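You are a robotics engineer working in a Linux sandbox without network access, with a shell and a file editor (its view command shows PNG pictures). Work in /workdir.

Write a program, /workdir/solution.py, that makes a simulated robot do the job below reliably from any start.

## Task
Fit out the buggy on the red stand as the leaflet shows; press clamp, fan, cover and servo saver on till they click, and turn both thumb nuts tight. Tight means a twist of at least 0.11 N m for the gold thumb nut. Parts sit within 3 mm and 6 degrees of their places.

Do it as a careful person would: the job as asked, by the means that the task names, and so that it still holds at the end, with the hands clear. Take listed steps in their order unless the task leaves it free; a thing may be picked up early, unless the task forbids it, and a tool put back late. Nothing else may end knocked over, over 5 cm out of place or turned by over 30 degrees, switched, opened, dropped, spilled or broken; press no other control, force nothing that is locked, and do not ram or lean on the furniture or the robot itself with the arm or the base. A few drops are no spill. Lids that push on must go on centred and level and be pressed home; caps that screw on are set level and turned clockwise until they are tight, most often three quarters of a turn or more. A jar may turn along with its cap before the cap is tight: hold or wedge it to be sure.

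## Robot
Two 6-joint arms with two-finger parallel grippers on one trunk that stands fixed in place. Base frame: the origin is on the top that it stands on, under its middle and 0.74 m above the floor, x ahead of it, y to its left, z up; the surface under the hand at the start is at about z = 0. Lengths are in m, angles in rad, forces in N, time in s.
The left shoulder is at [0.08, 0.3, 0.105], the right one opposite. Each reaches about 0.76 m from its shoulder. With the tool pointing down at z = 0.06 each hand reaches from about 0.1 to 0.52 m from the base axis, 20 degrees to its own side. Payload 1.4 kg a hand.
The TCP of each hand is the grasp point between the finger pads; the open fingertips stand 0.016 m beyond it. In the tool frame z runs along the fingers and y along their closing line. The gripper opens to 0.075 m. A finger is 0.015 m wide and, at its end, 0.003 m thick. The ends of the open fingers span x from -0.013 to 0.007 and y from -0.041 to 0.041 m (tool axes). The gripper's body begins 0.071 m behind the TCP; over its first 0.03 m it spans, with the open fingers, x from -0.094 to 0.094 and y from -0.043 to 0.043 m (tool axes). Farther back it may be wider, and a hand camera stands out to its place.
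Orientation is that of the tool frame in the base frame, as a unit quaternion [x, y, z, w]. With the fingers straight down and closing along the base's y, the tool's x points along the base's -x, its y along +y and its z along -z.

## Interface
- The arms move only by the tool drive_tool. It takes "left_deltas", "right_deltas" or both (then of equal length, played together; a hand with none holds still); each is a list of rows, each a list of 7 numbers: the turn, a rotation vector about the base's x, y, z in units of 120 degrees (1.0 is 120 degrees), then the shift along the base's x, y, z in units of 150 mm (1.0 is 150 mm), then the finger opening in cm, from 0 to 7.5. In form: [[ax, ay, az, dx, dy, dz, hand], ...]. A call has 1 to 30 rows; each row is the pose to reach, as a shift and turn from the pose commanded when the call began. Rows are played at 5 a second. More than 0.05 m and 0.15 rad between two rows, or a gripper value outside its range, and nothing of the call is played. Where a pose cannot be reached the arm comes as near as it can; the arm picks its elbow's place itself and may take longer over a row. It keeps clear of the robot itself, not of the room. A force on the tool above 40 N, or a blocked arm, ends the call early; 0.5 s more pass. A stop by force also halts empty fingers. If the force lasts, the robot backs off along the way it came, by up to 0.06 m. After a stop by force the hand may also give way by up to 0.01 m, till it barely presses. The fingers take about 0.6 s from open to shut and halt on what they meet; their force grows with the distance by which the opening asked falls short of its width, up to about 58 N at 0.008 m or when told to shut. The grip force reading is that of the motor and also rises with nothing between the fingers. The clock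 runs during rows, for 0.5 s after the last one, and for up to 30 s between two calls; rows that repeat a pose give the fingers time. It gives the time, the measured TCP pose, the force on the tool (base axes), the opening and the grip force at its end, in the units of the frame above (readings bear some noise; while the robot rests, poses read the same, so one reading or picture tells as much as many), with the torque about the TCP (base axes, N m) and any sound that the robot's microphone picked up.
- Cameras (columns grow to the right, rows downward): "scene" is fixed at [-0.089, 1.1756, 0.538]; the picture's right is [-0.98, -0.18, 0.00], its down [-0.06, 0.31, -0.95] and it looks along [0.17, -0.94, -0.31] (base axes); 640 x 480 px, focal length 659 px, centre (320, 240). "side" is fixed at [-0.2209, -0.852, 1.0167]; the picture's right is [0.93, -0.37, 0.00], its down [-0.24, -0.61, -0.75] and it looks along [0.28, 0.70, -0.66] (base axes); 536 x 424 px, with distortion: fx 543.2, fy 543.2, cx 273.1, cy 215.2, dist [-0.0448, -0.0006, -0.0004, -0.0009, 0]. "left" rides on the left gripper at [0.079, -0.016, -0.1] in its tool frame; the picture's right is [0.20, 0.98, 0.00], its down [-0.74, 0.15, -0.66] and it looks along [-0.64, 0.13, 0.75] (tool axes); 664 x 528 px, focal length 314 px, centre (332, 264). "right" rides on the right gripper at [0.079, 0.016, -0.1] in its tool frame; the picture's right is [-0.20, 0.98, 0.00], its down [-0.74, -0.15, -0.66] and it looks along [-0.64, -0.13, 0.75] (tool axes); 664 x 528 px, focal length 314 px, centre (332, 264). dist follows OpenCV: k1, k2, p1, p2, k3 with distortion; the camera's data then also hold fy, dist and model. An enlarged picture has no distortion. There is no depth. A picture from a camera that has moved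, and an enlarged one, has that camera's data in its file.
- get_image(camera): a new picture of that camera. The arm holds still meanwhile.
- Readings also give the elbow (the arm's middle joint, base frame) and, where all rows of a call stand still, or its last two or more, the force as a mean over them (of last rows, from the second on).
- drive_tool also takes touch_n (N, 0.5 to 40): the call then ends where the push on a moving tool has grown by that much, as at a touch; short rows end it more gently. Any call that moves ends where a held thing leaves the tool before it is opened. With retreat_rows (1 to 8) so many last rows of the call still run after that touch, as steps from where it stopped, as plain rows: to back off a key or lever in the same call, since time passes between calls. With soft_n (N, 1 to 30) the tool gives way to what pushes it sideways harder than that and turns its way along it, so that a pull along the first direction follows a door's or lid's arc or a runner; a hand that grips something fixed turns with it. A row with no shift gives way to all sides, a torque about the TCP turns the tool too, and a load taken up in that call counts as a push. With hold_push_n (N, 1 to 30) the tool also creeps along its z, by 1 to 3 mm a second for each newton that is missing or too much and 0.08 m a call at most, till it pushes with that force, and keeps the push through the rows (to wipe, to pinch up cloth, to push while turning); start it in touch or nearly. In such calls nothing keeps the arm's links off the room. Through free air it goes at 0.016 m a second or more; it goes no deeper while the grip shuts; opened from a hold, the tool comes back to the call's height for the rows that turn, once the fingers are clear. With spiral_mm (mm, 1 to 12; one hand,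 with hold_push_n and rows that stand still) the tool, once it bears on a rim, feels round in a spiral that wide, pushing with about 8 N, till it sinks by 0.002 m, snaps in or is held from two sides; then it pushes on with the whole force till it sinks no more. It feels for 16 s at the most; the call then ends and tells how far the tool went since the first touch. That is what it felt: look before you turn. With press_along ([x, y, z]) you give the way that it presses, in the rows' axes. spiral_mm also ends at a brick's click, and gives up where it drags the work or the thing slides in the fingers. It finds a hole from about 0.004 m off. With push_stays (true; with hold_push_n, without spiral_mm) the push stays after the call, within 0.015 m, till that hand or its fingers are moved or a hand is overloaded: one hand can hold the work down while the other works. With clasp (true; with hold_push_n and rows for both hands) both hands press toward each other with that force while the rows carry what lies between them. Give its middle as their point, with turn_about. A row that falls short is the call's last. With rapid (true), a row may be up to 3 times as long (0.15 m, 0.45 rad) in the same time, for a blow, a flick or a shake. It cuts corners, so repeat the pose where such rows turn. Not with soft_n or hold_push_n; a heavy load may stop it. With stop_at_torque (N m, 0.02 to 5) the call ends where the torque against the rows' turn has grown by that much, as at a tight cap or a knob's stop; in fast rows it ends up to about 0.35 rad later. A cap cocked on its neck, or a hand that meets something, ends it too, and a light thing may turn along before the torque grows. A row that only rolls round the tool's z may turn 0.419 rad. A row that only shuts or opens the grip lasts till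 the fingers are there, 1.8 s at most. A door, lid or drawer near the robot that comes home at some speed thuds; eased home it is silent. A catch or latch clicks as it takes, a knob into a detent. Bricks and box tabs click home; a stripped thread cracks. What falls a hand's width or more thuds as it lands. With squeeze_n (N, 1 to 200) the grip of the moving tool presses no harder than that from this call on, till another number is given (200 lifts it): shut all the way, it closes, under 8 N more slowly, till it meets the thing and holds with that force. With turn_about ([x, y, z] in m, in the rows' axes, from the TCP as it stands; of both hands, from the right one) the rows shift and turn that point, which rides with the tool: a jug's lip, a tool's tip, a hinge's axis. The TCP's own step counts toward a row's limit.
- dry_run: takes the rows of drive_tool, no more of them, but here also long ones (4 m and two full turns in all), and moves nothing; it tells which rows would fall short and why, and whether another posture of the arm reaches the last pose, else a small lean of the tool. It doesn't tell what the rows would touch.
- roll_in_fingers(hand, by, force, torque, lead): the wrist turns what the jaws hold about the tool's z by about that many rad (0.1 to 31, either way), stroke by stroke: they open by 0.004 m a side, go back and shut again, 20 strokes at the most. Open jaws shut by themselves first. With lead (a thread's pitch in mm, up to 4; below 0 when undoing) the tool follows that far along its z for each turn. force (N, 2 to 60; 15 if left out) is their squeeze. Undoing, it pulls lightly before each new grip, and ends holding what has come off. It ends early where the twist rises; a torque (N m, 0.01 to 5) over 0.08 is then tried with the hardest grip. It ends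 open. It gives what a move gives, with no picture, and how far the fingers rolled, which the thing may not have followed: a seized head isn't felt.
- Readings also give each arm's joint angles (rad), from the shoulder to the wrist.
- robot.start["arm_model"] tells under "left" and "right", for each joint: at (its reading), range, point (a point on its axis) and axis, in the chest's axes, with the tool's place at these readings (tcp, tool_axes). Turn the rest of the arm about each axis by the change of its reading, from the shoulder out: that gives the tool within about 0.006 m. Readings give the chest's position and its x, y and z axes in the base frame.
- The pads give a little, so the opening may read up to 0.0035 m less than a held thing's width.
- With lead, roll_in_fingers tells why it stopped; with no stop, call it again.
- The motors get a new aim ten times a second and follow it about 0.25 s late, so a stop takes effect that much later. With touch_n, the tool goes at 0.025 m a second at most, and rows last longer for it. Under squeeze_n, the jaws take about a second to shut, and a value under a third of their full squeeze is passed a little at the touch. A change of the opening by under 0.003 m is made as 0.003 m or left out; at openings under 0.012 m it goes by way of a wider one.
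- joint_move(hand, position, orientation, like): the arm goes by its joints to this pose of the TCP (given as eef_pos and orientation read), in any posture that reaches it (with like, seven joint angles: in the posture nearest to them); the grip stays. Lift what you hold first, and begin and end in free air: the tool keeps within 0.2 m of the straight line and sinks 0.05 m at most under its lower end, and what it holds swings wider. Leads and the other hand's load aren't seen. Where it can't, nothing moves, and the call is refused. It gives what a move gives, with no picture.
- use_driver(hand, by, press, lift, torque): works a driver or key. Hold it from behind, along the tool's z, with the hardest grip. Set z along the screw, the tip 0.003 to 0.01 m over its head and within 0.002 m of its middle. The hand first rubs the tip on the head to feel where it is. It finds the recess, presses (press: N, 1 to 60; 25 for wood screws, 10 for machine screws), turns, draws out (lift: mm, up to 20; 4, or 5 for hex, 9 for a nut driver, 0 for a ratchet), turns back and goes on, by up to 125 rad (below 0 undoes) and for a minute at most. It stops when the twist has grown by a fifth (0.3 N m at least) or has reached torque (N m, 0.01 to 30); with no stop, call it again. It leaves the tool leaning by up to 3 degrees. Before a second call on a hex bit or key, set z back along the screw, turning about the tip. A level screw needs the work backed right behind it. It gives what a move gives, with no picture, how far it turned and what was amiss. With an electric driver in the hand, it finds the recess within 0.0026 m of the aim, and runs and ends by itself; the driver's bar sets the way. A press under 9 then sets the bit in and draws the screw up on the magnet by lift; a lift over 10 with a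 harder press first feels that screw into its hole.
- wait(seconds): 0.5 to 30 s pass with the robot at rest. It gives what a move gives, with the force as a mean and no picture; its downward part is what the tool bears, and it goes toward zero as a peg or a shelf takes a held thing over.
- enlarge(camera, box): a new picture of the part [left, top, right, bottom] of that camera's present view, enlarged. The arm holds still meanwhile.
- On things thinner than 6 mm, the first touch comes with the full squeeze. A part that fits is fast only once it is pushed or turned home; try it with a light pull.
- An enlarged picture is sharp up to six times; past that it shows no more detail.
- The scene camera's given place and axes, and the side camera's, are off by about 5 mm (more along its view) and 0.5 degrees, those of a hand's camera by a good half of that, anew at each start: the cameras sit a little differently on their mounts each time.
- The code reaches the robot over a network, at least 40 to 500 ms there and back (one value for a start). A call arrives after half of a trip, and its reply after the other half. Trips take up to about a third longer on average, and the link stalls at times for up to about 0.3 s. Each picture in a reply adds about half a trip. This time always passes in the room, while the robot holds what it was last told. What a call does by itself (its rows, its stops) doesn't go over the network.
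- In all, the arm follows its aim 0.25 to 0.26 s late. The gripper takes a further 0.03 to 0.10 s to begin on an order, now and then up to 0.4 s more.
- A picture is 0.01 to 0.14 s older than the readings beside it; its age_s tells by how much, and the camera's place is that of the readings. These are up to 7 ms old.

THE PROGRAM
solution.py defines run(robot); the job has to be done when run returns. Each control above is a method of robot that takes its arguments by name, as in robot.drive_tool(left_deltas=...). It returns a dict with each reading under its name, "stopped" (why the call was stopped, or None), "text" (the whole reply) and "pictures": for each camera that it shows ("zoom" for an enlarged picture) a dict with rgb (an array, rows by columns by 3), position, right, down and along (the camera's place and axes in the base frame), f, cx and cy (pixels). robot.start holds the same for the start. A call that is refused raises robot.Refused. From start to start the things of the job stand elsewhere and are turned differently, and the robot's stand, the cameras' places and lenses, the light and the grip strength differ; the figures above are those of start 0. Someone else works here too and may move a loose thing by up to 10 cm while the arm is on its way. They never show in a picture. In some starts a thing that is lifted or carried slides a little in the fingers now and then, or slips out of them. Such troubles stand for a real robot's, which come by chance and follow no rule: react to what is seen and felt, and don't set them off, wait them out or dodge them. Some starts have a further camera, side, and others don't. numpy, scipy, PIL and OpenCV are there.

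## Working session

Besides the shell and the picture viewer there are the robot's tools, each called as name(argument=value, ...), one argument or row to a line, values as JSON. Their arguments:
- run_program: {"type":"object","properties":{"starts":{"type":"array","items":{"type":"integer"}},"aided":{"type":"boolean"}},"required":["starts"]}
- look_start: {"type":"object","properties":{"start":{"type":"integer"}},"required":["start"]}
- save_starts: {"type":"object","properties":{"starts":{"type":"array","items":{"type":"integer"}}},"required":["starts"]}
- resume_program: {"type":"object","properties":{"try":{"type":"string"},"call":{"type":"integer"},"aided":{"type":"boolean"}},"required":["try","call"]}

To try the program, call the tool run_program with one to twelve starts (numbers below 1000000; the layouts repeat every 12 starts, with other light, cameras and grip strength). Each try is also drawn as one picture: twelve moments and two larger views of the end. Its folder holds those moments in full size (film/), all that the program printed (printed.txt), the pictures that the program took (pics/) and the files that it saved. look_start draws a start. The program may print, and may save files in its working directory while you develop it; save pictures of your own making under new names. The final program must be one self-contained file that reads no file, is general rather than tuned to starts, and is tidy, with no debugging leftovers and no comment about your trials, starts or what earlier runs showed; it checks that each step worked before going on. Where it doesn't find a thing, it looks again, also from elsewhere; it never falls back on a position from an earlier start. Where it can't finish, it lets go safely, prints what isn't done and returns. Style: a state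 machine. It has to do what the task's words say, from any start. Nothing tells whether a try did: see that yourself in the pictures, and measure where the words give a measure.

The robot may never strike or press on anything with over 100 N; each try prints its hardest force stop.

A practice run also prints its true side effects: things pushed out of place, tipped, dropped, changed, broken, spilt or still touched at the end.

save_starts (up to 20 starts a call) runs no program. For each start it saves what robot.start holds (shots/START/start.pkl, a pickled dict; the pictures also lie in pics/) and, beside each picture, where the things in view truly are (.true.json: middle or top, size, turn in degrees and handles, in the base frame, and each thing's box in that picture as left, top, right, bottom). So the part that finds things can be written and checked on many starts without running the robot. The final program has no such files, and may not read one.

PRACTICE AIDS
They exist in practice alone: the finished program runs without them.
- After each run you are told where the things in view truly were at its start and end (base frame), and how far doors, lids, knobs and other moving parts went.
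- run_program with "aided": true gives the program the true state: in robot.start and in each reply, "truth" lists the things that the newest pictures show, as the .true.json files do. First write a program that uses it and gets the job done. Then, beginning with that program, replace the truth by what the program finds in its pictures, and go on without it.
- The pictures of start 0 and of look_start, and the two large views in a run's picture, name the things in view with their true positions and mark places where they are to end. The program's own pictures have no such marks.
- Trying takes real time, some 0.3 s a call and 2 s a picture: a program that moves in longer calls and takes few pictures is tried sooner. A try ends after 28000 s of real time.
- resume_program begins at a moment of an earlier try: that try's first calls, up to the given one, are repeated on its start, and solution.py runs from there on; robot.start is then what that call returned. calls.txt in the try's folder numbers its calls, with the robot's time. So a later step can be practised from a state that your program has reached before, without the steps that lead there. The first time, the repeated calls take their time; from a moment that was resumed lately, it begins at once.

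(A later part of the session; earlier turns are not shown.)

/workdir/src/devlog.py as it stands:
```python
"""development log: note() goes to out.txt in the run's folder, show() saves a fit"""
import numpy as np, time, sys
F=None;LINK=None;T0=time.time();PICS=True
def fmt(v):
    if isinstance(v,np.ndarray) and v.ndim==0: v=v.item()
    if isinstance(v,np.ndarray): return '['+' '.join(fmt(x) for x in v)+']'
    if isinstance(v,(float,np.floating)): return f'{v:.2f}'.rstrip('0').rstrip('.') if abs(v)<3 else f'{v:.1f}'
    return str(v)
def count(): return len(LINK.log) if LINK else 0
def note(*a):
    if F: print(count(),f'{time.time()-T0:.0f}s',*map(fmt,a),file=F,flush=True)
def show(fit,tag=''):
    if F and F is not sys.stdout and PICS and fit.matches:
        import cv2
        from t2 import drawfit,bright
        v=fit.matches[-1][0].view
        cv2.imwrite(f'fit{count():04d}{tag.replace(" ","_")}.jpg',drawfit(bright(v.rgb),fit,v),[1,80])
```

```bash
cd /workdir; cat src/s1_geometry.py src/s2_shapes.py src/s3_models.py
```

```text
import functools
import itertools
import types

import cv2
import numpy as np
from scipy import ndimage
from scipy.spatial import ConvexHull
from scipy.spatial.transform import Rotation
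from devlog import note, show  # DEV

# ----------------------------------------------------------------------------------------------------------------------
# Poses (4 x 4 matrices; most functions also take stacks of them)
# ----------------------------------------------------------------------------------------------------------------------
MM = 0.001
DEG = np.pi / 180
X, Y, Z = np.eye(3)


def rot(axis, angle):
    """Rotation about the x (0), y (1) or z (2) axis."""
    angle = np.asarray(angle, float)
    i, j = (axis + 1) % 3, (axis + 2) % 3
    r = np.zeros(angle.shape + (3, 3))
    r[..., axis, axis] = 1
    r[..., i, i] = r[..., j, j] = np.cos(angle)
    r[..., j, i] = np.sin(angle)
    r[..., i, j] = -r[..., j, i]
    return r


def pose(r=np.eye(3), p=(0, 0, 0)):
    r, p = np.asarray(r, float), np.asarray(p, float)
    m = np.zeros(np.broadcast_shapes(r.shape[:-2], p.shape[:-1]) + (4, 4))
    m[..., :3, :3], m[..., :3, 3], m[..., 3, 3] = r, p, 1
    return m


def flat(x, y, z=0.0, yaw=0.0):
    return pose(rot(2, yaw), np.stack(np.broadcast_arrays(x, y, z), -1))


def inv(m):
    r = np.swapaxes(m[..., :3, :3], -1, -2)
    return pose(r, -np.einsum('...ij,...j->...i', r, m[..., :3, 3]))


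def apply(m, points):
    points = np.asarray(points, float)
    if m.ndim == 2:
        return points @ m[:3, :3].T + m[:3, 3]
    return points @ np.swapaxes(m[..., :3, :3], -1, -2) + (m[..., None, :3, 3] if points.ndim > 1 else m[..., :3, 3])


def turn(vector):
    return Rotation.from_rotvec(np.array(vector, float)).as_matrix()


def turn_of(r):
    return Rotation.from_matrix(r).as_rotvec()


def nudge(step):
    """The pose of a small step: three shifts, then a rotation vector."""
    return pose(turn(step[3:]), step[:3])


def step_of(m):
    return np.concatenate([m[..., :3, 3], turn_of(m[..., :3, :3])], -1)


def covariance_in(frame, spread):
    """The covariance of a step whose spread is given in another frame, which has this pose."""
    r = frame[:3, :3]
    change = np.block([[r, np.cross(frame[:3, 3], r.T).T], [0 * r, r]]) * spread
    return change @ change.T


def shifted(m, shift):
    out = m.copy()
    out[..., :3, 3] += shift
    return out


def between(a, b, t):
    """Poses on the straight way from a (t = 0) to b (t = 1)."""
    t = np.asarray(t, float)[..., None]
    return pose(turn(t * turn_of(b[:3, :3] @ a[:3, :3].T)) @ a[:3, :3], a[:3, 3] + t * (b[:3, 3] - a[:3, 3]))


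def apart(a, b):
    """Distance and angle between two poses."""
    step = step_of(inv(a) @ b)
    return norm(step[..., :3]), norm(step[..., 3:])


def norm(v):
    return np.linalg.norm(v, axis=-1)


def unit(v):
    v = np.asarray(v, float)
    return v / np.maximum(norm(v), 1e-12)[..., None]


def yaw_of(m):
    return np.arctan2(m[..., 1, 0], m[..., 0, 0])


def wrap(angle, period=2 * np.pi):
    return (angle + period / 2) % period - period / 2


def squared_up(r):
    u, _, v = np.linalg.svd(r)
    return u @ v


# ----------------------------------------------------------------------------------------------------------------------
# Arm kinematics. Joints: base turn, shoulder, elbow, wrist pitch, wrist swing, wrist roll; the same signs on both arms.
# ----------------------------------------------------------------------------------------------------------------------
HANDS = ('left', 'right')
SIDE = {'left': 1, 'right': -1}
JOINT_AXES = (2, 1, 1, 1, 0, 2)
JOINT_OFFSETS = ((0, 0, 0), (0.02, 0, 0), (0, 0, 0.264), (-0.06, 0, 0.245), (0, 0, 0.074), (0, 0, 0))
TCP_OFFSET = np.array([0.044, 0, 0.1663])
LOWER = np.array([-2.58, -1.536, 0.035, -1.536, -1.536, -2.059])
UPPER = np.array([2.58, 2.059, 3.054, 1.536, 1.536, 2.059])
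DOWN = np.diag([-1.0, 1.0, -1.0])


def arm_base(hand):
    return np.array([0.06, 0.3 * SIDE[hand], 0.105])


def link_frames(hand, q):
    """The frames behind the six joints, then that of the tool."""
    q = np.asarray(q, float)
    frames = [pose(p=arm_base(hand))]
    for i, (axis, offset) in enumerate(zip(JOINT_AXES, JOINT_OFFSETS)):
        frames.append(frames[-1] @ pose(rot(axis, q[..., i]), offset))
    return frames[1:] + [frames[-1] @ pose(p=TCP_OFFSET)]


def forward(hand, q):
    return link_frames(hand, q)[-1]


def jacobian(hand, q):
    frames = link_frames(hand, q)
    axes = np.stack([f[..., :3, a] for f, a in zip(frames, JOINT_AXES)], -2)
    levers = np.stack([frames[-1][..., :3, 3] - f[..., :3, 3] for f in frames[:6]], -2)
    return np.swapaxes(np.concatenate([np.cross(axes, levers), axes], -1), -1, -2)


def inverse(hand, tool):
    """Joint angles (elbow up) for a tool pose, and how far they keep from the ends of their ranges (< 0: out of reach)."""
    r = tool[..., :3, :3]
    wrist = tool[..., :3, 3] - r @ TCP_OFFSET - arm_base(hand)
    yaw = np.arctan2(wrist[..., 1], wrist[..., 0])
    local = rot(2, -yaw) @ r
    swing = -np.arcsin(np.clip(local[..., 1, 2], -1, 1))
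    pitch = np.arctan2(local[..., 0, 2], local[..., 2, 2]) % (2 * np.pi)
    roll = np.arctan2(local[..., 1, 0], local[..., 1, 1])
    out = np.hypot(wrist[..., 0], wrist[..., 1]) - 0.02 - 0.074 * np.sin(pitch)
    up = wrist[..., 2] - 0.074 * np.cos(pitch)
    upper, fore = 0.264, np.hypot(0.245, 0.06)
    cosine = (out ** 2 + up ** 2 - upper ** 2 - fore ** 2) / (2 * upper * fore)
    bend = np.arccos(np.clip(cosine, -1, 1))
    shoulder = np.arctan2(out, up) - np.arctan2(fore * np.sin(bend), upper + fore * np.cos(bend))
    elbow = bend + np.arctan2(0.06, 0.245)
    q = np.stack([yaw, shoulder, elbow, pitch - shoulder - elbow, swing, roll], -1)
    return q, np.minimum(np.minimum(q - LOWER, UPPER - q).min(-1), 2 * (0.97 - cosine))


def camera_mount(hand):
    s = SIDE[hand]
    axes = np.array([[0.203 * s, 0.9792, 0], [-0.7385, 0.1531 * s, -0.6566], [-0.643, 0.1333 * s, 0.7542]])
    return pose(squared_up(axes.T), (0.0787, -0.0165 * s, -0.1001))
from s1_geometry import *  # DEV

# ----------------------------------------------------------------------------------------------------------------------
# Shapes: unions of coloured convex solids, given in mm
# ----------------------------------------------------------------------------------------------------------------------
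COLOURS = {
    'wood': (120, 95, 62), 'plate': (118, 126, 130), 'black': (24, 24, 25), 'hand': (42, 42, 42),
    'blue': (25, 72, 150), 'stand': (150, 52, 42), 'red': (120, 18, 14), 'orange': (165, 68, 14),
    'purple': (66, 30, 104), 'gold': (150, 108, 26), 'yellow': (130, 122, 14), 'white': (190, 190, 186),
    'silver': (120, 120, 118), 'clear': (140, 135, 125), 'band': (120, 30, 12), 'label': (170, 60, 55),
    'groove': (100, 22, 4), 'any': (0, 0, 0),
}
COLOUR_NAMES = list(COLOURS)
FIELD_REACH = 0.08


def prism(colour, outline, axis, low, high):
    """A convex outline drawn out along an axis; the outline's coordinates are the other two, in their order."""
    outline = np.array(outline, float)
    return colour, np.vstack([np.insert(outline, axis, end, axis=1) for end in (low, high)])


def block(colour, x, y, z):
    """A box; each side is given by its two ends, or by its length where it is centred."""
    x, y, z = [(-s / 2, s / 2) if np.isscalar(s) else s for s in (x, y, z)]
    return prism(colour, [(x[0], y[0]), (x[1], y[0]), (x[1], y[1]), (x[0], y[1])], 2, *z)


def rounded(colour, x, y, z, radius):
    """A box with rounded edges."""
    corners = block(colour, x, y, z)[1]
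    outward = np.sign(corners - corners.mean(0))
    ways = unit(list(itertools.product((0, 1), repeat=3))[1:])
    return colour, np.vstack([corners + outward * radius * (way - 1) for way in ways])


def disc(colour, axis, diameter, low, high, at=(0, 0), sides=32):
    a = np.arange(sides) * 2 * np.pi / sides
    return prism(colour, np.c_[np.cos(a), np.sin(a)] * diameter / 2 + at, axis, low, high)


def rod(colour, start, end, diameter):
    along = unit(np.subtract(end, start))
    u = unit(np.cross(along, (0.3, 0.9, 0.2)))
    a = np.arange(14)[:, None] * np.pi / 7
    ring = (np.cos(a) * u + np.sin(a) * np.cross(along, u)) * diameter / 2
    return colour, np.vstack([ring + start, ring + end])


def ball(colour, diameter, at):
    ways = [way for way in itertools.product(range(-2, 3), repeat=3) if any(way)]
    return colour, unit(ways) * diameter / 2 + at


def tray(colour, x, y, size_x, size_y, z, wall):
    """Four walls round a free rectangle of the given size."""
    a, b = size_x / 2, size_y / 2
    return ([block(colour, (x + s * a, x + s * (a + wall)), (y - b - wall, y + b + wall), z) for s in (-1, 1)]
            + [block(colour, (x - a, x + a), (y + s * b, y + s * (b + wall)), z) for s in (-1, 1)])


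def mirrored(solids, axis=0):
    flip = np.where(np.arange(3) == axis, -1, 1)
    return solids + [(colour, corners * flip) for colour, corners in solids]


class Shape:
    """Solids with their planes and edges. Those in `rough` hide and obstruct, but their edges are not looked for."""

    def __init__(self, solids, rough=()):
        self.exact = len(solids)
        solids = list(solids) + list(rough)
        self.colour = np.array([COLOUR_NAMES.index(colour) for colour, _ in solids])
        self.solids = [np.array(corners, float) * MM for _, corners in solids]
        self.corners = np.vstack(self.solids)
        self.centres = np.array([(c.min(0) + c.max(0)) / 2 for c in self.solids])
        self.radii = np.array([norm(c - m).max() for c, m in zip(self.solids, self.centres)])
        self.low, self.high = self.corners.min(0), self.corners.max(0)
        self.middle, self.radius = (self.low + self.high) / 2, norm(self.high - self.low) / 2
        planes, edges, normals, first = [], [], [], 0
        for index, corners in enumerate(self.solids):
            hull = ConvexHull(corners)
            planes.append(hull.equations[np.unique(hull.equations.round(5) + 0.0, axis=0, return_index=True)[1]])
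            for face, neighbours in enumerate(hull.neighbors if index < self.exact else ()):
                for k, other in enumerate(neighbours):
                    pair = hull.equations[[face, other], :3]
                    if other > face and pair[0] @ pair[1] < 0.99999:
                        edges.append(np.delete(hull.simplices[face], k) + first)
                        normals.append(pair)
            first += len(corners)
        most = max(len(p) for p in planes)
        self.planes = np.array([p[np.arange(most) % len(p)] for p in planes])
        self.edges, self.normals = np.array(edges, int).reshape(-1, 2), np.array(normals).reshape(-1, 2, 3)
        self.sharp = (self.normals[:, 0] * self.normals[:, 1]).sum(1) < 0.8

    def cast(self, eye, rays):
        """For unit rays from a point: the distance to the first solid (inf for none), its index and its normal."""
        offsets = self.centres - eye
        along = rays @ offsets.T
        ray, solid = np.nonzero(((offsets ** 2).sum(1) - along ** 2 < self.radii ** 2) & (along > -self.radii))
        distance, index, normal = np.full(len(rays), np.inf), np.zeros(len(rays), int), np.zeros((len(rays), 3))
        if len(ray):
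            height = (self.planes[..., :3] @ eye + self.planes[..., 3])[solid]
            slope = np.einsum('ijk,ik->ij', self.planes[solid, :, :3], rays[ray])
            slope[np.abs(slope) < 1e-12] = 1e-12
            reach = -height / slope
            entries = np.where(slope < 0, reach, -np.inf)
            entry = entries.max(1)
            hits = np.nonzero((entry < np.where(slope > 0, reach, np.inf).min(1)) & (entry > 0))[0]
            hits = hits[np.argsort(-entry[hits])]
            distance[ray[hits]], index[ray[hits]] = entry[hits], solid[hits]
            normal[ray[hits]] = self.planes[solid[hits], entries[hits].argmax(1), :3]
        return distance, index, normal

    def field(self):
        """Distances to the shape on a grid: its origin, its step and the values."""
        step = max(1.5 * MM, self.radius / 100)
        origin = self.low - FIELD_REACH
        axes = [np.arange(a, b + FIELD_REACH + step, step, dtype=np.float32) for a, b in zip(origin, self.high)]
        values = np.full([len(a) for a in axes], FIELD_REACH, np.float32)
        for corners, planes in zip(self.solids, self.planes):
            low, high = corners.min(0), corners.max(0)
            part = tuple(slice(*np.searchsorted(a, (u - FIELD_REACH, v + FIELD_REACH))) for a, u, v in zip(axes, low, high))
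            grid = np.ix_(*[a[s] for a, s in zip(axes, part)])
            box = np.sqrt(sum(np.float32(np.maximum(np.maximum(u - g, g - v), 0)) ** 2 for g, u, v in zip(grid, low, high)))
            distance = np.where(box > 0, box, np.float32(-1))
            for a, b, c, d in np.float32(np.unique(planes, axis=0)):
                np.maximum(distance, a * grid[0] + b * grid[1] + (c * grid[2] + d), out=distance)
            np.minimum(values[part], distance, out=values[part])
        return origin, step, values

    def distance(self, points):
        """Distance of points in the shape's frame from it, up to FIELD_REACH; below zero inside."""
        origin, step, values = self.field
        return ndimage.map_coordinates(values, ((points - origin) / step).T, order=1, cval=FIELD_REACH)

    def surface(self, spacing):
        """Points all over the outside, with their normals and colours."""
        found = []
        for corners, colour in zip(self.solids, self.colour):
            hull = ConvexHull(corners)
            for (a, b, c), plane in zip(corners[hull.simplices], hull.equations):
                n = int(max(norm(b - a), norm(c - a), norm(c - b)) / spacing * 1.5) + 1
                u, v = np.array([(i, j) for i in range(n + 1) for j in range(n + 1 - i)]).T[..., None] / n
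                points = a + u * (b - a) + v * (c - a)
                found.append(np.c_[points, np.tile(np.r_[plane[:3], colour], (len(points), 1))])
        found = np.vstack(found)
        probes = found[:, :3] + 0.1 * MM * found[:, 3:6]
        for planes in self.planes:
            outside = (probes @ planes[:, :3].T + planes[:, 3]).max(1) > 0
            found, probes = found[outside], probes[outside]
        cells = np.c_[np.floor(found[:, :3] / spacing), np.rint(found[:, 3:6] * 0.8), found[:, 6]]
        order = np.argsort(norm(found[:, :3] / spacing - cells[:, :3] - 0.5))
        found = found[order[np.unique(cells[order], axis=0, return_index=True)[1]]]
        return found[:, :3], found[:, 3:6], found[:, 6].astype(int)


def cast(things, rays):
    """Casts rays from the camera at (shape, pose in the camera) pairs: distance, colour, normal and thing of each hit."""
    distance, normal = np.full(len(rays), np.inf), np.zeros((len(rays), 3))
    colour, thing = np.full(len(rays), COLOUR_NAMES.index('wood')), np.full(len(rays), -1)
    for k, (shape, where) in enumerate(things):
        middle = apply(where, shape.middle)
        near = np.nonzero(middle @ middle - (rays @ middle) ** 2 < shape.radius ** 2)[0]
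        if len(near):
            d, index, n = shape.cast(inv(where)[:3, 3], rays[near] @ where[:3, :3])
            nearer = d < distance[near]
            hit = near[nearer]
            distance[hit], colour[hit], thing[hit] = d[nearer], shape.colour[index[nearer]], k
            normal[hit] = n[nearer] @ where[:3, :3].T
    return distance, colour, normal, thing
from s2_shapes import *  # DEV

# ----------------------------------------------------------------------------------------------------------------------
# The buggy on its stand and what stands round it, in the buggy's frame: the origin lies on the table midway between the
# axles, y points to the nose and z up
# ----------------------------------------------------------------------------------------------------------------------
DECK = 43.0


def buggy_shape():
    deck = [
        *tray('black', -36, 0, 48.2, 136.2, (DECK, 50), 2), *tray('black', 32, -17, 35.2, 35.2, (DECK, 47.5), 2),
        *tray('black', 32, 31, 37.2, 25.2, (DECK, 47.5), 2), *tray('black', 32, 76, 41.2, 21.2, (DECK, 51.6), 2),
        block('blue', (6.2, 53.6), (-85.8, -50.2), (DECK, 44.5)), block('blue', (-0.9, 0.7), (-79.7, -56.3), (DECK, 53.5)),
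        block('black', (63.5, 65.8), (-43.5, 87.6), (DECK, 48)), block('black', (-65.9, -63.5), 175.2, (DECK, 48)),
    ]
    for s in (-1, 1):
        deck += [
            disc('blue', 2, 8.2, DECK, 66.5, (-36, 80 * s), 16), disc('white', 2, 5, 66.5, 78, (-36, 80 * s), 16),
            block('blue', (16.3, 43.8), (-68 + 18.6 * s, -68 + 21.8 * s), (DECK, 59.4)),
            block('blue', (55.6, 58.2), (-68 + 8.4 * s, -68 + 20.6 * s), (DECK, 69.4)),
            block('blue', (32 + 22.8 * s, 32 + 27.7 * s), (70.3, 81.7), (DECK, 67.6)),
        ]
    body = [
        prism('plate', [(a * x, b * y) for x, y in ((65.8, 89.7), (40, 98)) for a in (-1, 1) for b in (-1, 1)], 2, 40, DECK),
        *mirrored([prism('plate', [(a * x, y) for x, y in ((40, 98), (32.2, 118), (20, 149.6)) for a in (-1, 1)], 2, 40, DECK)], 1),
        block('stand', 139.6, 175, (32, 40)), *mirrored([block('stand', (66, 71), 90, (40, 48.1))]),
        block('black', 41, (113.8, 149), (DECK, 70.2)), block('black', 43.4, (-113.4, -147), (DECK, 76)),
        block('black', 24.8, (-113.4, -95), (DECK, 78.7)), block('black', 71, (147, 167.4), (40.5, 50.5)),
        disc('white', 0, 55.3, 66, 70.3, (-101, 62.5)),
    ]
    side = [disc('black', 0, 70.4, 74.4, 99, (y, 62)) for y in (-130, 130)] + [disc('black', 2, 6, DECK, 61.6, (22, 104), 12)]
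    side += [prism('blue', [(0, z), (16.7, z), (37.9, 106.2), (35.3, 111.6), (0, 101.1)], 1, y, y + 3)
             for y, z in ((131.7, 70.2), (-125.4, 76))]
    side += mirrored([prism('black', [(20, 113.2), (20, 146.8), (64.5, 140), (64.5, 120)], 2, DECK, 47.5),
                      block('black', (64.5, 74), (123.8, 136.2), (DECK, 72.5))], 1)
    rods = [rod('any', (36, y, 106), (55, y, 50), 17) for y in (141, -134)] + [rod('any', (22, 104, 55), (72, 118, 55), 3)]
    rods += [rod('any', (20, y, z), (72, y, z), 4) for y in (130, -130) for z in (58, 70)]
    rods = mirrored(rods) + [rod('any', (13, -101, 63), (66, -101, 63), 4), rod('any', (-22, 104, 55), (22, 104, 55), 4)]
    foot = [block('any', 112, 140, (0, 6)), disc('any', 2, 54, 6, 32, sides=16)]
    return Shape(deck + body + mirrored(side), rods + foot)


BUGGY = buggy_shape()
FURNITURE = Shape([], [
    ('any', np.array([(230, 228, 0), (253, -218, 0), (350, 225, 282), (373, -218, 282), (440, 230, 0), (440, -218, 0)])),
    prism('any', [(225, 0), (350, 300), (440, 0)], 1, -950, -490),
    block('any', (440, 460), (-950, 600), (0, 600)),
    block('any', (143, 269), (-466, -340), (0, 77)),
    block('any', (-12, 56), (-384, -346), (0, 24)),
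    block('any', (-104, -33), (-396, -344), (0, 34)),
    block('any', (-104, 90), (-468, -419), (0, 30)),
    block('any', (-130, 140), (-950, -510), (0, 12)),
])
TABLE = np.array([(-0.378, -0.5), (0.44, 0.34)])


# ----------------------------------------------------------------------------------------------------------------------
# The kit. A part's frame has the buggy's axes once the part is seated, and its origin in the underside.
# ----------------------------------------------------------------------------------------------------------------------
class Kind:
    """A sort of part.

    seats: where its origin belongs. base: the kind that it sits on. turns: how often it looks the same in a full turn.
    grips: for each way to pinch it, the heading of the closing line, the width and the spots where the fingertips may end.
    pinches: more such ways, which serve only to move it about on the table.
    entry: how far above its seat it comes level with anything that may stop it.
    rim: how far above its seat it rests where it has missed its tray, stud or cradle.
    corner: the corner of its underside, where it goes into a tray; negative where it goes over one.
    button: where it is pressed till it clicks. rests: how it may lie on the table. weight: in N.
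    drop: how far above its seat it is let go, where the fingers have no room further down.
    """

    def __init__(self, name, shape, seats, grips, rim, entry=None, turns=1, corner=None, button=None, base=None,
                 rests=(np.eye(4),), weight=0.2, drop=0, pinches=()):
        self.name, self.shape, self.turns, self.base, self.weight = name, shape, turns, base, weight
        self.seats, self.rests = [pose(p=np.array(seat) * MM) for seat in seats], np.array(rests)
        self.grips, self.pinches = [[(heading * DEG, width * MM, np.array(places) * MM) for heading, width, places in ways]
                                    for ways in (grips, pinches)]
        self.rim, self.entry, self.drop = rim * MM, (entry or rim) * MM, drop * MM
        self.button, self.corner = [None if v is None else np.array(v) * MM for v in (button, corner)]
        self.alike = flat(0, 0, 0, np.arange(turns) * 2 * np.pi / turns)


def spots(xs, ys, zs):
    return list(itertools.product(xs, ys, zs))


def motor_kind():
    axis = (0, 18)
    solids = [disc('silver', 0, 36, -23.4, 25, axis), disc('black', 0, 33.7, -26.4, -23.4, axis),
              disc('silver', 0, 11.5, 25, 28.5, axis, 16), disc('gold', 0, 12, 31.2, 36.8, axis, 16)]
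    shape = Shape(solids, [disc('any', 0, 3, 28.5, 31.2, axis, 8)])
    return Kind('motor', shape, [(29, -68, 44.5)], [(90, 36, spots((0, -10, 10, -19, 20), [0], [13]))], 9, 23,
                weight=1.6, drop=2.5)


def clamp_kind():
    angles = np.linspace(0, np.pi / 2, 6)
    half = [prism('red', [(r * np.cos(a), 3 + r * np.sin(a)) for r in (18.4, 21.9) for a in pair], 0, -12.9, 12.9)
            for pair in zip(angles, angles[1:])] + [block('red', 25.8, (18.4, 21.9), (0, 3))]
    fins = [block('red', 25.8, (y - 0.8, y + 0.8), (4 + np.sqrt(18.4 ** 2 - y ** 2), 33.7)) for y in range(-15, 16, 5)]
    grips = [(0, 25.8, spots([0], [0], [25])), (90, 43.8, spots((0, -5, 5), [0], (3.5, 6.5)))]
    rests = [np.eye(4)] + [pose(rot(1, -s * np.pi / 2), (0.017 * s, 0, 0.0129)) for s in (1, -1)]
    return Kind('clamp', Shape(mirrored(half, 1) + fins), [(30, -68, 59.5)], grips, 3, 21, 2, button=(0, 0, 33.7),
                rests=rests)


def controller_kind():
    grooves = [block('groove', 29, (k * 3.66 - 1.21, k * 3.66 + 1.21), (19, 19.7)) for k in range(-3, 4)]
    solids = [rounded('black', 34, 34, (0, 11.8), 0.6), block('orange', 34, 34, (11.8, 19.65)), *grooves,
              *tray('orange', 0, 0, 29, 29, (19.65, 22.85), 1.8)]
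    grips = [(0, 34, spots([0], (0, -11, 11), (9, 5))), (90, 34, spots((0, -11, 11), [0], (9, 5)))]
    return Kind('speed controller', Shape(solids), [(32, -17, DECK)], grips, 4, turns=2, corner=(17, 17), weight=0.5)


def fan_kind():
    shape = Shape([rounded('black', 28, 28, (0, 11.1), 1), disc('white', 2, 9.2, 10.8, 11.15, sides=20)])
    grips = [(0, 28, spots([0], (0, -9, 9), [5]))]
    return Kind('fan', shape, [(32, -17, DECK + 19.7)], grips, 3.2, turns=4, corner=(14, 14), button=(0, 0, 11),
                base='speed controller')


def receiver_kind():
    shape = Shape([rounded('purple', 36, 24, (0, 16), 0.9), block('white', (-16.1, 5), 20.2, (15.5, 16.1)),
                   block('black', (7.5, 15.5), 19, (15.5, 16.1))])
    grips = [(0, 36, spots([0], (0, -7, 7), (7, 5))), (90, 24, spots((0, -12, 12), [0], (7, 5)))]
    return Kind('receiver', shape, [(32, 31, DECK)], grips, 4, corner=(18, 12))


def cover_kind():
    grips = [(0, 45.6, spots([0], (0, -11, 11), [7])), (90, 33.6, spots((0, -16, 16), [0], [7]))]
    shape = Shape([rounded('clear', 45.4, 33.4, (0, 19), 1.2)])
    return Kind('cover', shape, [(32, 31, DECK)], grips, 7.5, 16, 2, (-21, -15), (0, 0, 19))


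def servo_kind():
    solids = [rounded('black', 39.9, 19.8, (0, 34.1), 1.1), block('band', 40, 19.9, (9.5, 21.2)),
              block('black', 54, 17.8, (26.5, 28.1)), block('white', (0, 18.2), 16.3, (34, 34.2)),
              disc('black', 2, 13.2, 34.1, 37.8, (-10.1, 0), 20), disc('gold', 2, 5.7, 37.8, 41, (-10.1, 0), 16)]
    grips = [(90, 20, spots((0, -11, 11), [0], (18, 12)))]
    return Kind('servo', Shape(solids), [(32, 76, DECK)], grips, 8.6, 25, corner=(20, 10), weight=0.5,
                pinches=[(90, 20, spots((-18, 18), [0], (18, 27))), (0, 54, spots([0], (0, -6, 6), [23]))])


def saver_kind():
    arm = prism('white', [(-5.2, 0), (5.2, 0), (3.1, 23.9), (-3.1, 23.9)], 2, 7.9, 11)
    shape = Shape([disc('white', 2, 15, 0, 11, sides=24), arm], [disc('any', 2, 5, 11, 17, (0, 20.5), 10)])
    grips = [(heading, 15, spots([0], [0], (3, 5))) for heading in (0, -20, 20)]
    pinches = [(heading, 15, spots([0], [0], [4])) for heading in (-38, 38)] + [(0, 7.5, spots([0], [17], [5]))]
    pinches += [(90, 31.4, spots([0], [8.2], [4]))]
    return Kind('servo saver', shape, [(22, 76, DECK + 38)], grips, 3.5, button=(0, 0, 11), base='servo', pinches=pinches)


def pack_kind():
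    section = [(s * (11.7 + 12 * np.cos(a)), 12 + 12 * np.sin(a)) for a in np.linspace(-1, 1, 9) * np.pi / 2 for s in (1, -1)]
    shape = Shape([prism('black', section, 1, -66.3, 66.3), block('label', 31, (-47.3, 36.3), (23.5, 24.1)),
                   block('white', 24.9, (-1.5, 33.8), (23.5, 24.15))])
    grips = [(0, 47, spots([0], (0, -12, 12, -24, 24), [9]))]
    return Kind('pack', shape, [(-36, 0, DECK)], grips, 7, corner=(23.5, 67.5), weight=3,
                pinches=[(0, 47, spots([0], (-36, 36, -47, 47, -58, 58), [9]))])


def strap_kind():
    shape = Shape([block('blue', 20, 178, (0, 2.4)), block('blue', 11.4, 43.3, (2.4, 13.1))],
                  [block('blue', 2.5, 126, (2.4, 4))] + [disc('any', 2, 8, 0, 2.45, (0, y), 12) for y in (-80, 80)])
    return Kind('strap', shape, [(-36, 0, 67)], [(0, 11.5, spots([0], (0, -13, 13), (5, 7.5)))], 11, turns=2)


def nut_kind():
    shape = Shape([disc('gold', 2, 20, 0, 10.2, sides=24)], [disc('any', 2, 6, 9.8, 10.25, sides=12)])
    return Kind('thumb nut', shape, [(-36, -80, 70), (-36, 80, 70)], [(0, 20, spots([0], [0], (3, 5)))], 8, turns=24)


MOTOR, CLAMP, CONTROLLER, FAN, RECEIVER, COVER, SERVO, SAVER, PACK, STRAP, NUT = KIT = (
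    motor_kind(), clamp_kind(), controller_kind(), fan_kind(), receiver_kind(), cover_kind(), servo_kind(), saver_kind(),
    pack_kind(), strap_kind(), nut_kind())

# ----------------------------------------------------------------------------------------------------------------------
# The robot's own shape
# ----------------------------------------------------------------------------------------------------------------------
MAST = Shape([], [disc('any', 2, 104, 0, 40), disc('any', 2, 76, 40, 75), rod('any', (0, 0, 50), (-172, 0, 555), 44)])
ARM_FOOT = Shape([], [block('any', 74, 202, (0, 4)), disc('any', 2, 76, 0, 70)])
KEEP_OUT = [(Shape([], [block('any', 96, 222, (0, 59)), ball('any', 136, (0, 0, 98))]), flat(*arm_base(hand)[:2]))
            for hand in HANDS]
KEEP_OUT.append((Shape([], [disc('any', 2, 120, 0, 48), disc('any', 2, 92, 48, 83), rod('any', (0, 0, 50), (-172, 0, 555), 60)]),
                 np.eye(4)))
FINGERTIP = 0.016
FINGER_SECTIONS = ((16, -5, 6, 0, 3.1), (-10.6, -29.9, 6.3, 1.3, 7.7), (-53.4, -64.8, 6.8, 3.3, 25.2), (-60, -90, 6.9, 3.6, 25.2))


def finger_solids(gap):
    """One finger in the tool's frame; each section gives z, the span in x and the span outward from the closing plane."""
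    rings = [[(x, gap / 2 + y, z) for x in (back, front) for y in (inner, outer)]
             for z, back, front, inner, outer in FINGER_SECTIONS]
    return [('hand', np.array(a + b)) for a, b in zip(rings, rings[1:])]


@functools.lru_cache(maxsize=40)
def hand_shape(gap):
    """The gripper as its camera sees it, with the fingers `gap` mm apart."""
    body = [block('any', (-94, 9), gap + 50, (-71, -60.1)), block('any', (-94, 9), 90, (-95, -71))]
    return Shape(mirrored(finger_solids(gap), 1), body)


def beads(start, end, radius):
    """Spheres (x, y, z, radius) along a line, from mm to m."""
    count = int(norm(np.subtract(end, start)) / radius) + 2
    return np.c_[np.linspace(start, end, count), np.full(count, radius)] * MM


def finger_points():
    finger = Shape(finger_solids(0) + [block('hand', (-94, 9), (0, 25), (-71, -60))])
    fine, coarse = finger.surface(3 * MM)[0], finger.surface(9 * MM)[0]
    points = np.vstack([fine[fine[:, 2] > -0.004], coarse[coarse[:, 2] <= -0.004], finger.corners])
    return points[np.unique(np.rint(points / (2 * MM)), axis=0, return_index=True)[1]]


FINGER_POINTS = finger_points()
FINGER_EDGES = np.vstack([np.linspace(*np.split(corners, 2), 3).reshape(-1, 3) for _, corners in finger_solids(0)]) * MM
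LINK_SPHERES = (
    (1, beads((0, 0, 40), (0, 0, 264), 38)),
    (2, np.vstack([beads((0, 0, 0), (-55, 0, 30), 46), beads((-60, 0, 60), (-60, 0, 245), 37)])),
    (3, np.vstack([beads((0, 0, 0), (0, 0, 74), 42), beads((-40, 0, 74), (-62, 0, 74), 42)])),
    (5, beads((0, 0, 20), (0, 0, 62), 32)),
)


@functools.cache
def palm_spheres(hand):
    rows = [beads((-82, y, -84), (-3, y, -84), 15) for y in (-32, -11, 11, 32)]
    y = -16 * SIDE[hand]
    return np.vstack(rows + [beads((-15, y, -124), (66, y, -116), 11), beads((82, y, -106), (86, y, -108), 19)])
```

```bash
cd /workdir; cat src/s4_vision.py src/s5_planning.py
```

```text
from s2_shapes import *  # DEV

# ----------------------------------------------------------------------------------------------------------------------
# Pictures, and the fitting of shapes to the edges in them
# ----------------------------------------------------------------------------------------------------------------------
def features(rgb):
    """Log brightness and two hue values that change little with shade."""
    rgb = np.asarray(rgb, np.float32)
    level = rgb.mean(-1) + 16
    r, g, b = rgb[..., 0], rgb[..., 1], rgb[..., 2]
    return np.stack([np.log(level), (r - g) / level, ((r + g) / 2 - b) / level], -1)


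COLOUR_FEATURES = features(list(COLOURS.values()))


class View:
    """One picture with its lens."""

    def __init__(self, picture, gain=(1, 1, 1)):
        self.rgb = cv2.GaussianBlur(np.asarray(picture['rgb'], np.float32), (0, 0), 0.8) * np.float32(gain)
        self.features = features(self.rgb)
        self.f, self.centre = picture['f'], np.array([picture['cx'], picture['cy']]) - 0.5
        self.size = np.array(self.rgb.shape[1::-1])

    def project(self, points):
        return points[..., :2] / np.maximum(points[..., 2:], 1e-3) * self.f + self.centre

    def rays(self, pixels):
        return unit(np.concatenate([(pixels - self.centre) / self.f, np.ones_like(pixels[..., :1])], -1))

    def inside(self, pixels, margin=0):
        return np.all((pixels >= margin) & (pixels <= self.size - 1 - margin), -1)

    def sample(self, pixels, image=None):
        grid = np.float32(pixels).reshape(len(pixels), -1, 2)
        image = self.rgb if image is None else image
        values = cv2.remap(image, grid, None, cv2.INTER_LINEAR, borderMode=cv2.BORDER_REPLICATE)
        return values.reshape(pixels.shape[:-1] + image.shape[2:])


class Outline:
    """Points on the visible edges of a shape, with the change of colour that is expected across each."""

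    def __init__(self, view, shape, where, others=(), count=500):
        self.view = view
        ends = shape.corners[shape.edges]
        facing = np.einsum('ijk,ik->ij', shape.normals, inv(where)[:3, 3] - ends[:, 0]) > 0
        seen = apply(where, ends)
        used = (facing[:, 0] != facing[:, 1]) | (facing.all(1) & shape.sharp)
        corners = view.project(seen)
        used &= (seen[..., 2].max(1) > 0.02) & (corners.max(1) > 0).all(1) & (corners.min(1) < view.size).all(1)
        used = np.nonzero(used)[0]
        length = norm(seen[used, 1] - seen[used, 0]) * view.f / np.maximum(seen[used, :, 2].mean(1), 0.05)
        total = np.r_[0, np.cumsum(length)]
        spacing = max(2.5, min(total[-1] / (2.5 * count), 9.0))
        marks = np.arange(spacing / 2, total[-1], spacing)
        k = np.searchsorted(total, marks, 'right') - 1
        edge, t = used[k], ((marks - total[k]) / length[k])[:, None]
        points = seen[edge, 0] * (1 - t) + seen[edge, 1] * t
        pixels = view.project(points)
        keep = (points[:, 2] > 0.02) & view.inside(pixels, 4)
        edge, t, points, pixels = edge[keep], t[keep], points[keep], pixels[keep]
        along = unit(view.project(points + 1e-4 * unit(seen[edge, 1] - seen[edge, 0])) - pixels)
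        across = along[:, ::-1] * (-1, 1)
        rays = view.rays(np.vstack([pixels + s * across for s in (-0.3, 0.3, -2.5, 2.5)]))
        hits = cast([(shape, where), *others], rays)
        distance, colour, normal, thing = [h.reshape((4, len(pixels)) + h.shape[1:]) for h in hits]
        depth = norm(points)
        keep = (distance[:2].max(0) > depth - 0.0008) & (thing[:2] == 0).any(0) & ((thing[:2] == 0) | (distance[:2] > depth - 0.0012)).all(0)
        keep &= (colour != COLOUR_NAMES.index('any')).all(0) & (colour[0] == colour[2]) & (colour[1] == colour[3])
        self.contrast = COLOUR_FEATURES[colour[1]] - COLOUR_FEATURES[colour[0]]
        self.plain = colour[0] == colour[1]
        keep &= ~self.plain | ((normal[0] * normal[1]).sum(1) < 0.8) & (colour[0] != COLOUR_NAMES.index('black'))
        self.contrast, self.plain, self.colours = self.contrast[keep], self.plain[keep], colour[:2, keep].T
        self.edge, self.t = edge[keep], t[keep]
        self.points, self.pixels, self.across = apply(inv(where), points[keep]), pixels[keep], across[keep]
        self.spacing = spacing

    def candidates(self, reach, step):
        """The strength and the exact offset of each edge that the picture shows across each point, within reach steps."""
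        offsets = np.arange(-reach - 3, reach + 4)[:, None, None] * step
        along = self.across[:, ::-1] * (1, -1)
        grid = np.swapaxes(self.pixels + offsets * self.across, 0, 1)
        rgb = sum(self.view.sample(grid + s * step * along[:, None]) for s in (-1.2, 0, 1.2)) / 3
        profile = features(rgb)
        change = profile[:, 3:-1] - profile[:, 1:-3]
        expected = self.contrast * (0.6, 1.5, 1.5)
        signed = np.einsum('ijk,ik->ij', change * (1, 1.5, 1.5), unit(expected))
        value = np.where(self.plain[:, None], 0.5 * np.abs(change[..., 0]), np.maximum(signed, 0))
        value /= value + np.where(self.plain, 0.1, np.clip(0.12 * norm(expected), 0.04, 0.15))[:, None]
        here = value[:, 1:-1]
        strength = here * ((here >= value[:, :-2]) & (here > value[:, 2:]) & (here > 0.25))
        slope = rgb[:, 2:] - rgb[:, :-2]
        near = np.einsum('ijck,ijc->ijk', np.lib.stride_tricks.sliding_window_view(slope, 5, 1), slope[:, 2:-2])
        top = near[..., 1:4].argmax(-1)[..., None]
        before, peak, after = np.moveaxis(np.take_along_axis(near, top + np.arange(3), -1), -1, 0)
        fine = np.clip(0.5 * (before - after) / np.minimum(before - 2 * peak + after, -1e-6), -0.6, 0.6)
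        return strength, (np.arange(-reach, reach + 1) + top[..., 0] - 1 + fine) * step

    def slopes(self, where):
        """How each point moves across its edge (px) with a small step of the shape in its own frame."""
        seen = apply(where, self.points)
        push = np.c_[self.across, -(self.across * seen[:, :2]).sum(1) / seen[:, 2]] * self.view.f / seen[:, 2:]
        push = push @ where[:3, :3]
        return np.c_[push, np.cross(self.points, push)]

    def offsets(self, where):
        return ((self.view.project(apply(where, self.points)) - self.pixels) * self.across).sum(1)


class Fit:
    """The pose of a shape in a camera that best explains the edges in some pictures, given a guess and its spread."""

    def __init__(self, views, shape, guess, spread, others=(), reaches=(10, 5, 3), start=None, count=500):
        prior = np.diag(1 / np.square(spread)) if np.ndim(spread) == 1 else np.linalg.inv(spread)
        self.where = guess if start is None else start
        self.information, self.score, self.points, self.matches = np.zeros((6, 6)), 0.0, 0, []
        finest = max(v.f for v in views)
        for reach in reaches:
            found = []
            for view in views:
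                outline = Outline(view, shape, self.where, others, count)
                if len(outline.points):
                    span = max(3.0, reach * view.f / finest)
                    step = max(1.0, span / 14)
                    found.append((outline, span, *outline.candidates(int(span / step) + 1, step)))
            if not found:
                self.score = 0.0
                return
            for narrow in (0.6, 0.4, 0.25, 0.2):
                self.refine(found, narrow, guess, prior)

    def refine(self, found, narrow, guess, prior):
        information, pull, self.matches, good, total = np.zeros((6, 6)), np.zeros(6), [], 0.0, 0.0
        for outline, span, strength, offset in found:
            width = max(0.8, narrow * span)
            miss = offset - outline.offsets(self.where)[:, None]
            value = strength ** 2 * np.exp(-0.5 * (miss / width) ** 2)
            best = value.argmax(1)[:, None]
            weight, miss = np.take_along_axis(value, best, 1)[:, 0], np.take_along_axis(miss, best, 1)[:, 0]
            slopes = outline.slopes(self.where)
            share = weight * min(1.0, outline.spacing / 12) / (1.2 * width) ** 2
            information += slopes.T @ (slopes * share[:, None])
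            pull += slopes.T @ (share * miss)
            counts = np.where(outline.plain, 0.2, 1.0) * outline.spacing / outline.view.f
            good += (counts * np.minimum(1, weight / 0.25)).sum()
            total += counts.sum()
            self.matches.append((outline, miss, weight))
        step = np.linalg.solve(information + prior, pull - prior @ step_of(inv(guess) @ self.where))
        self.where = self.where @ nudge(step)
        self.information, self.score = information, good / total
        self.points = sum(len(outline.points) for outline, *_ in found)


def best_shift(view, shape, where, others=(), reach=40):
    """Turns a camera's guess of a shape's pose by the shift of its outline that meets the most edges."""
    outline = Outline(view, shape, where, others, 300)
    use = ~outline.plain
    if use.sum() < 12:
        return where, 0.0
    step = max(1.0, reach / 24)
    n = int(reach / step)
    shifts = np.stack(np.meshgrid(*[np.arange(-n, n + 1) * step] * 2), -1).reshape(-1, 2)
    smooth = cv2.GaussianBlur(view.features, (0, 0), 0.7 * step)
    slope = np.dstack([cv2.Sobel(smooth, cv2.CV_32F, 1, 0), cv2.Sobel(smooth, cv2.CV_32F, 0, 1)]) * step / 4
    at = np.rint(outline.pixels[use, None] + shifts).astype(int)
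    inside = view.inside(at)
    at = np.clip(at, 0, view.size - 1)
    expected = unit(outline.contrast[use] * (0.6, 1.5, 1.5)) * (1, 1.5, 1.5)
    pattern = np.float32(np.hstack([expected * outline.across[use, :1], expected * outline.across[use, 1:]]))
    value = np.einsum('ijk,ik->ij', slope[at[..., 1], at[..., 0]], pattern)
    score = (value / (np.abs(value) + 0.12) * inside).mean(0)
    middle = outline.pixels[use].mean(0)
    a, b = view.rays(np.array([middle, middle + shifts[score.argmax()]]))
    return pose(turn(np.cross(a, b))) @ where, score.max()
from s3_models import *  # DEV
from s4_vision import *  # DEV

# ----------------------------------------------------------------------------------------------------------------------
# Room for the arms
# ----------------------------------------------------------------------------------------------------------------------
def distance_to(things, points, reach=FIELD_REACH):
    """Distance of points from the nearest of some (shape, pose) pairs, up to reach."""
    flat_points = points.reshape(-1, 3)
    distance = np.full(len(flat_points), reach)
    low, high = flat_points.min(0) - reach, flat_points.max(0) + reach
    for shape, where in things:
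        middle, half = apply(where, shape.middle), np.abs(where[:3, :3]) @ (shape.high - shape.low) / 2
        if (middle + half < low).any() or (middle - half > high).any():
            continue
        near = np.nonzero(np.abs(flat_points[:, 1] - middle[1]) < half[1] + reach)[0]
        near = near[(np.abs(flat_points[near] - middle) < half + reach).all(1)]
        if len(near):
            distance[near] = np.minimum(distance[near], shape.distance(apply(inv(where), flat_points[near])))
    return distance.reshape(points.shape[:-1])


def placed(frames, spheres):
    """Spheres given in a frame, for each of a stack of such frames."""
    centres = apply(frames, spheres[:, :3])
    return np.concatenate([centres, np.broadcast_to(spheres[:, 3:], centres.shape[:-1] + (1,))], -1)


def sphere_gap(a, b):
    """The least gap between two sets of spheres, for each of a stack."""
    squares = ((a[..., :3] ** 2).sum(-1)[..., :, None] + (b[..., :3] ** 2).sum(-1)[..., None, :]
               - 2 * a[..., :3] @ np.swapaxes(b[..., :3], -1, -2))
    return (np.sqrt(np.maximum(squares, 0)) - a[..., :, None, 3] - b[..., None, :, 3]).min((-1, -2))


def finger_cloud(gap, points=FINGER_POINTS):
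    one = points + Y * gap / 2
    return np.vstack([one, one * (1, -1, 1)])


def finger_spheres(gap):
    rows = [((0, 2, 12), (0, 6, -14), 9), ((-14, 4, -2), (-24, 6, -14), 9), ((-4, 10, -28), (-34, 10, -28), 15),
            ((-6, 14, -54), (-80, 14, -60), 20)]
    one = np.vstack([beads(*row) for row in rows]) + (0, gap / 2, 0, 0)
    return np.vstack([one, one * (1, -1, 1, 1)])


def arm_spheres(hand, frames, gap):
    """Spheres round the links, the palm and the fingers."""
    links = [placed(frames[k], spheres) for k, spheres in LINK_SPHERES]
    return links + [placed(frames[6], palm_spheres(hand)), placed(frames[6], finger_spheres(gap))]


def own_room(hand, q, gap):
    """How far a posture is from those that the robot refuses, as it keeps well off its own body."""
    frames = link_frames(hand, q)
    upper, _, wrist, _, palm, _ = arm_spheres(hand, frames, 0)
    fingers = placed(frames[6], np.pad(finger_cloud(gap, FINGER_EDGES), ((0, 0), (0, 1))))
    spheres = np.concatenate([wrist - (0, 0, 0, 0.012), palm - (0, 0, 0, 0.006), fingers], -2)
    return np.minimum((distance_to(KEEP_OUT, spheres[..., :3]) - spheres[..., 3]).min(-1),
                      sphere_gap(spheres[..., wrist.shape[-2]:, :], upper) - 0.005)


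class Space:
    """Tells how much room an arm has in given postures, with its fingers and what they hold."""

    def __init__(self, arm, things, other, gap, load=None):
        self.arm, self.things, self.other, self.gap = arm, things, other, gap
        self.load = None if load is None else np.c_[load, np.zeros(len(load))]

    def room(self, spheres):
        distance = distance_to(self.things, spheres[..., :3])
        distance[distance > 0.99 * FIELD_REACH] = 1
        return (np.minimum(distance, spheres[..., 2]) - spheres[..., 3]).min(-1)

    def body(self, q):
        """Room round the arm up to the palm; the links are known less well and count as thicker."""
        frames = self.arm.frames(q)
        upper, fore, wrist, neck, palm, fingers = arm_spheres(self.arm.hand, frames, self.gap)
        ahead = ((frames[4] - frames[0])[..., :3, 3] * frames[0][..., :3, 0]).sum(-1)
        links, outer = np.concatenate([fore, wrist, neck], -2), np.concatenate([palm, fingers], -2)
        gaps = [self.room(palm), self.room(links) - 0.006, self.room(upper[..., 2:, :]) - 0.006,
                2 * own_room(self.arm.hand, q, self.gap), sphere_gap(outer, upper), sphere_gap(outer, fore) - 0.004,
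                sphere_gap(np.concatenate([upper, links, outer], -2), self.other) - 0.02, ahead - 0.03]
        return np.min(gaps, 0)

    def fingers(self, tools, gap=None, things=None):
        """Room round the fingers themselves, the table left aside."""
        cloud = finger_cloud(self.gap if gap is None else gap)
        return distance_to(self.things if things is None else things, apply(tools, cloud), 0.02).min(-1)

    def all(self, q):
        """Room for travelling."""
        tools = self.arm.tool(q)
        room = np.minimum(self.body(q), self.room(placed(tools, finger_spheres(self.gap))) + 0.003)
        if self.load is not None:
            load = placed(tools, self.load)
            links = np.concatenate(arm_spheres(self.arm.hand, self.arm.frames(q), 0)[:2], -2)
            room = np.min([room, self.room(load), sphere_gap(load, self.other) - 0.01, sphere_gap(load, links)], 0)
        return room

    def clear_way(self, a, b, ends, margin):
        """Whether the straight way between two postures is free; near the ends of the trip less room will do."""
        q = np.linspace(a, b, int(joint_span(b - a) / 0.012) + 2)
        need = np.min([np.minimum(margin, room - 0.001 + 0.2 * joint_span(q - end)) for end, room in ends], 0)
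        return all((self.all(q[k::4]) >= need[k::4]).all() for k in (2, 0, 1, 3) if len(q) > k)

    def route(self, start, goal, margin=0.022):
        """Postures that lead from start to goal, found by growing a tree from each; None if there is no way."""
        ends = list(zip((start, goal), self.all(np.array([start, goal]))))
        if self.clear_way(start, goal, ends, margin):
            return [start, goal]
        random = np.random.default_rng(0)
        trees = [[[start]], [[goal]]]
        for count in range(900):
            grown, other = trees[count % 2], trees[1 - count % 2]
            centre = (start, goal)[count % 2] if count % 3 else start + random.random() * (goal - start)
            aim = centre + (0, -0.25, -0.1, 0, 0, 0) + random.normal(size=6) * random.uniform(0.05, 0.3 + count / 600)
            aim = np.clip(aim, LOWER + 0.02, UPPER - 0.02)
            branch = min(grown, key=lambda path: joint_span(path[-1] - aim))
            if self.all(aim[None])[0] < margin or not self.clear_way(branch[-1], aim, ends, margin):
                continue
            grown.append(branch + [aim])
            for path in sorted(other, key=lambda path: joint_span(path[-1] - aim))[:2]:
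                if self.clear_way(aim, path[-1], ends, margin):
                    way = grown[-1] + path[::-1]
                    return self.shortened(way[::-1] if count % 2 else way, ends, margin)
        return None

    def shortened(self, way, ends, margin):
        short = [way[0]]
        while len(way) > 1:
            k = next(k for k in range(len(way) - 1, 0, -1) if k == 1 or self.clear_way(way[0], way[k], ends, margin))
            way = way[k:]
            short.append(way[0])
        return short


def joint_span(change):
    """About how far the hand travels for a change of the joints."""
    return norm(change * (0.45, 0.45, 0.35, 0.27, 0.18, 0.12))
```

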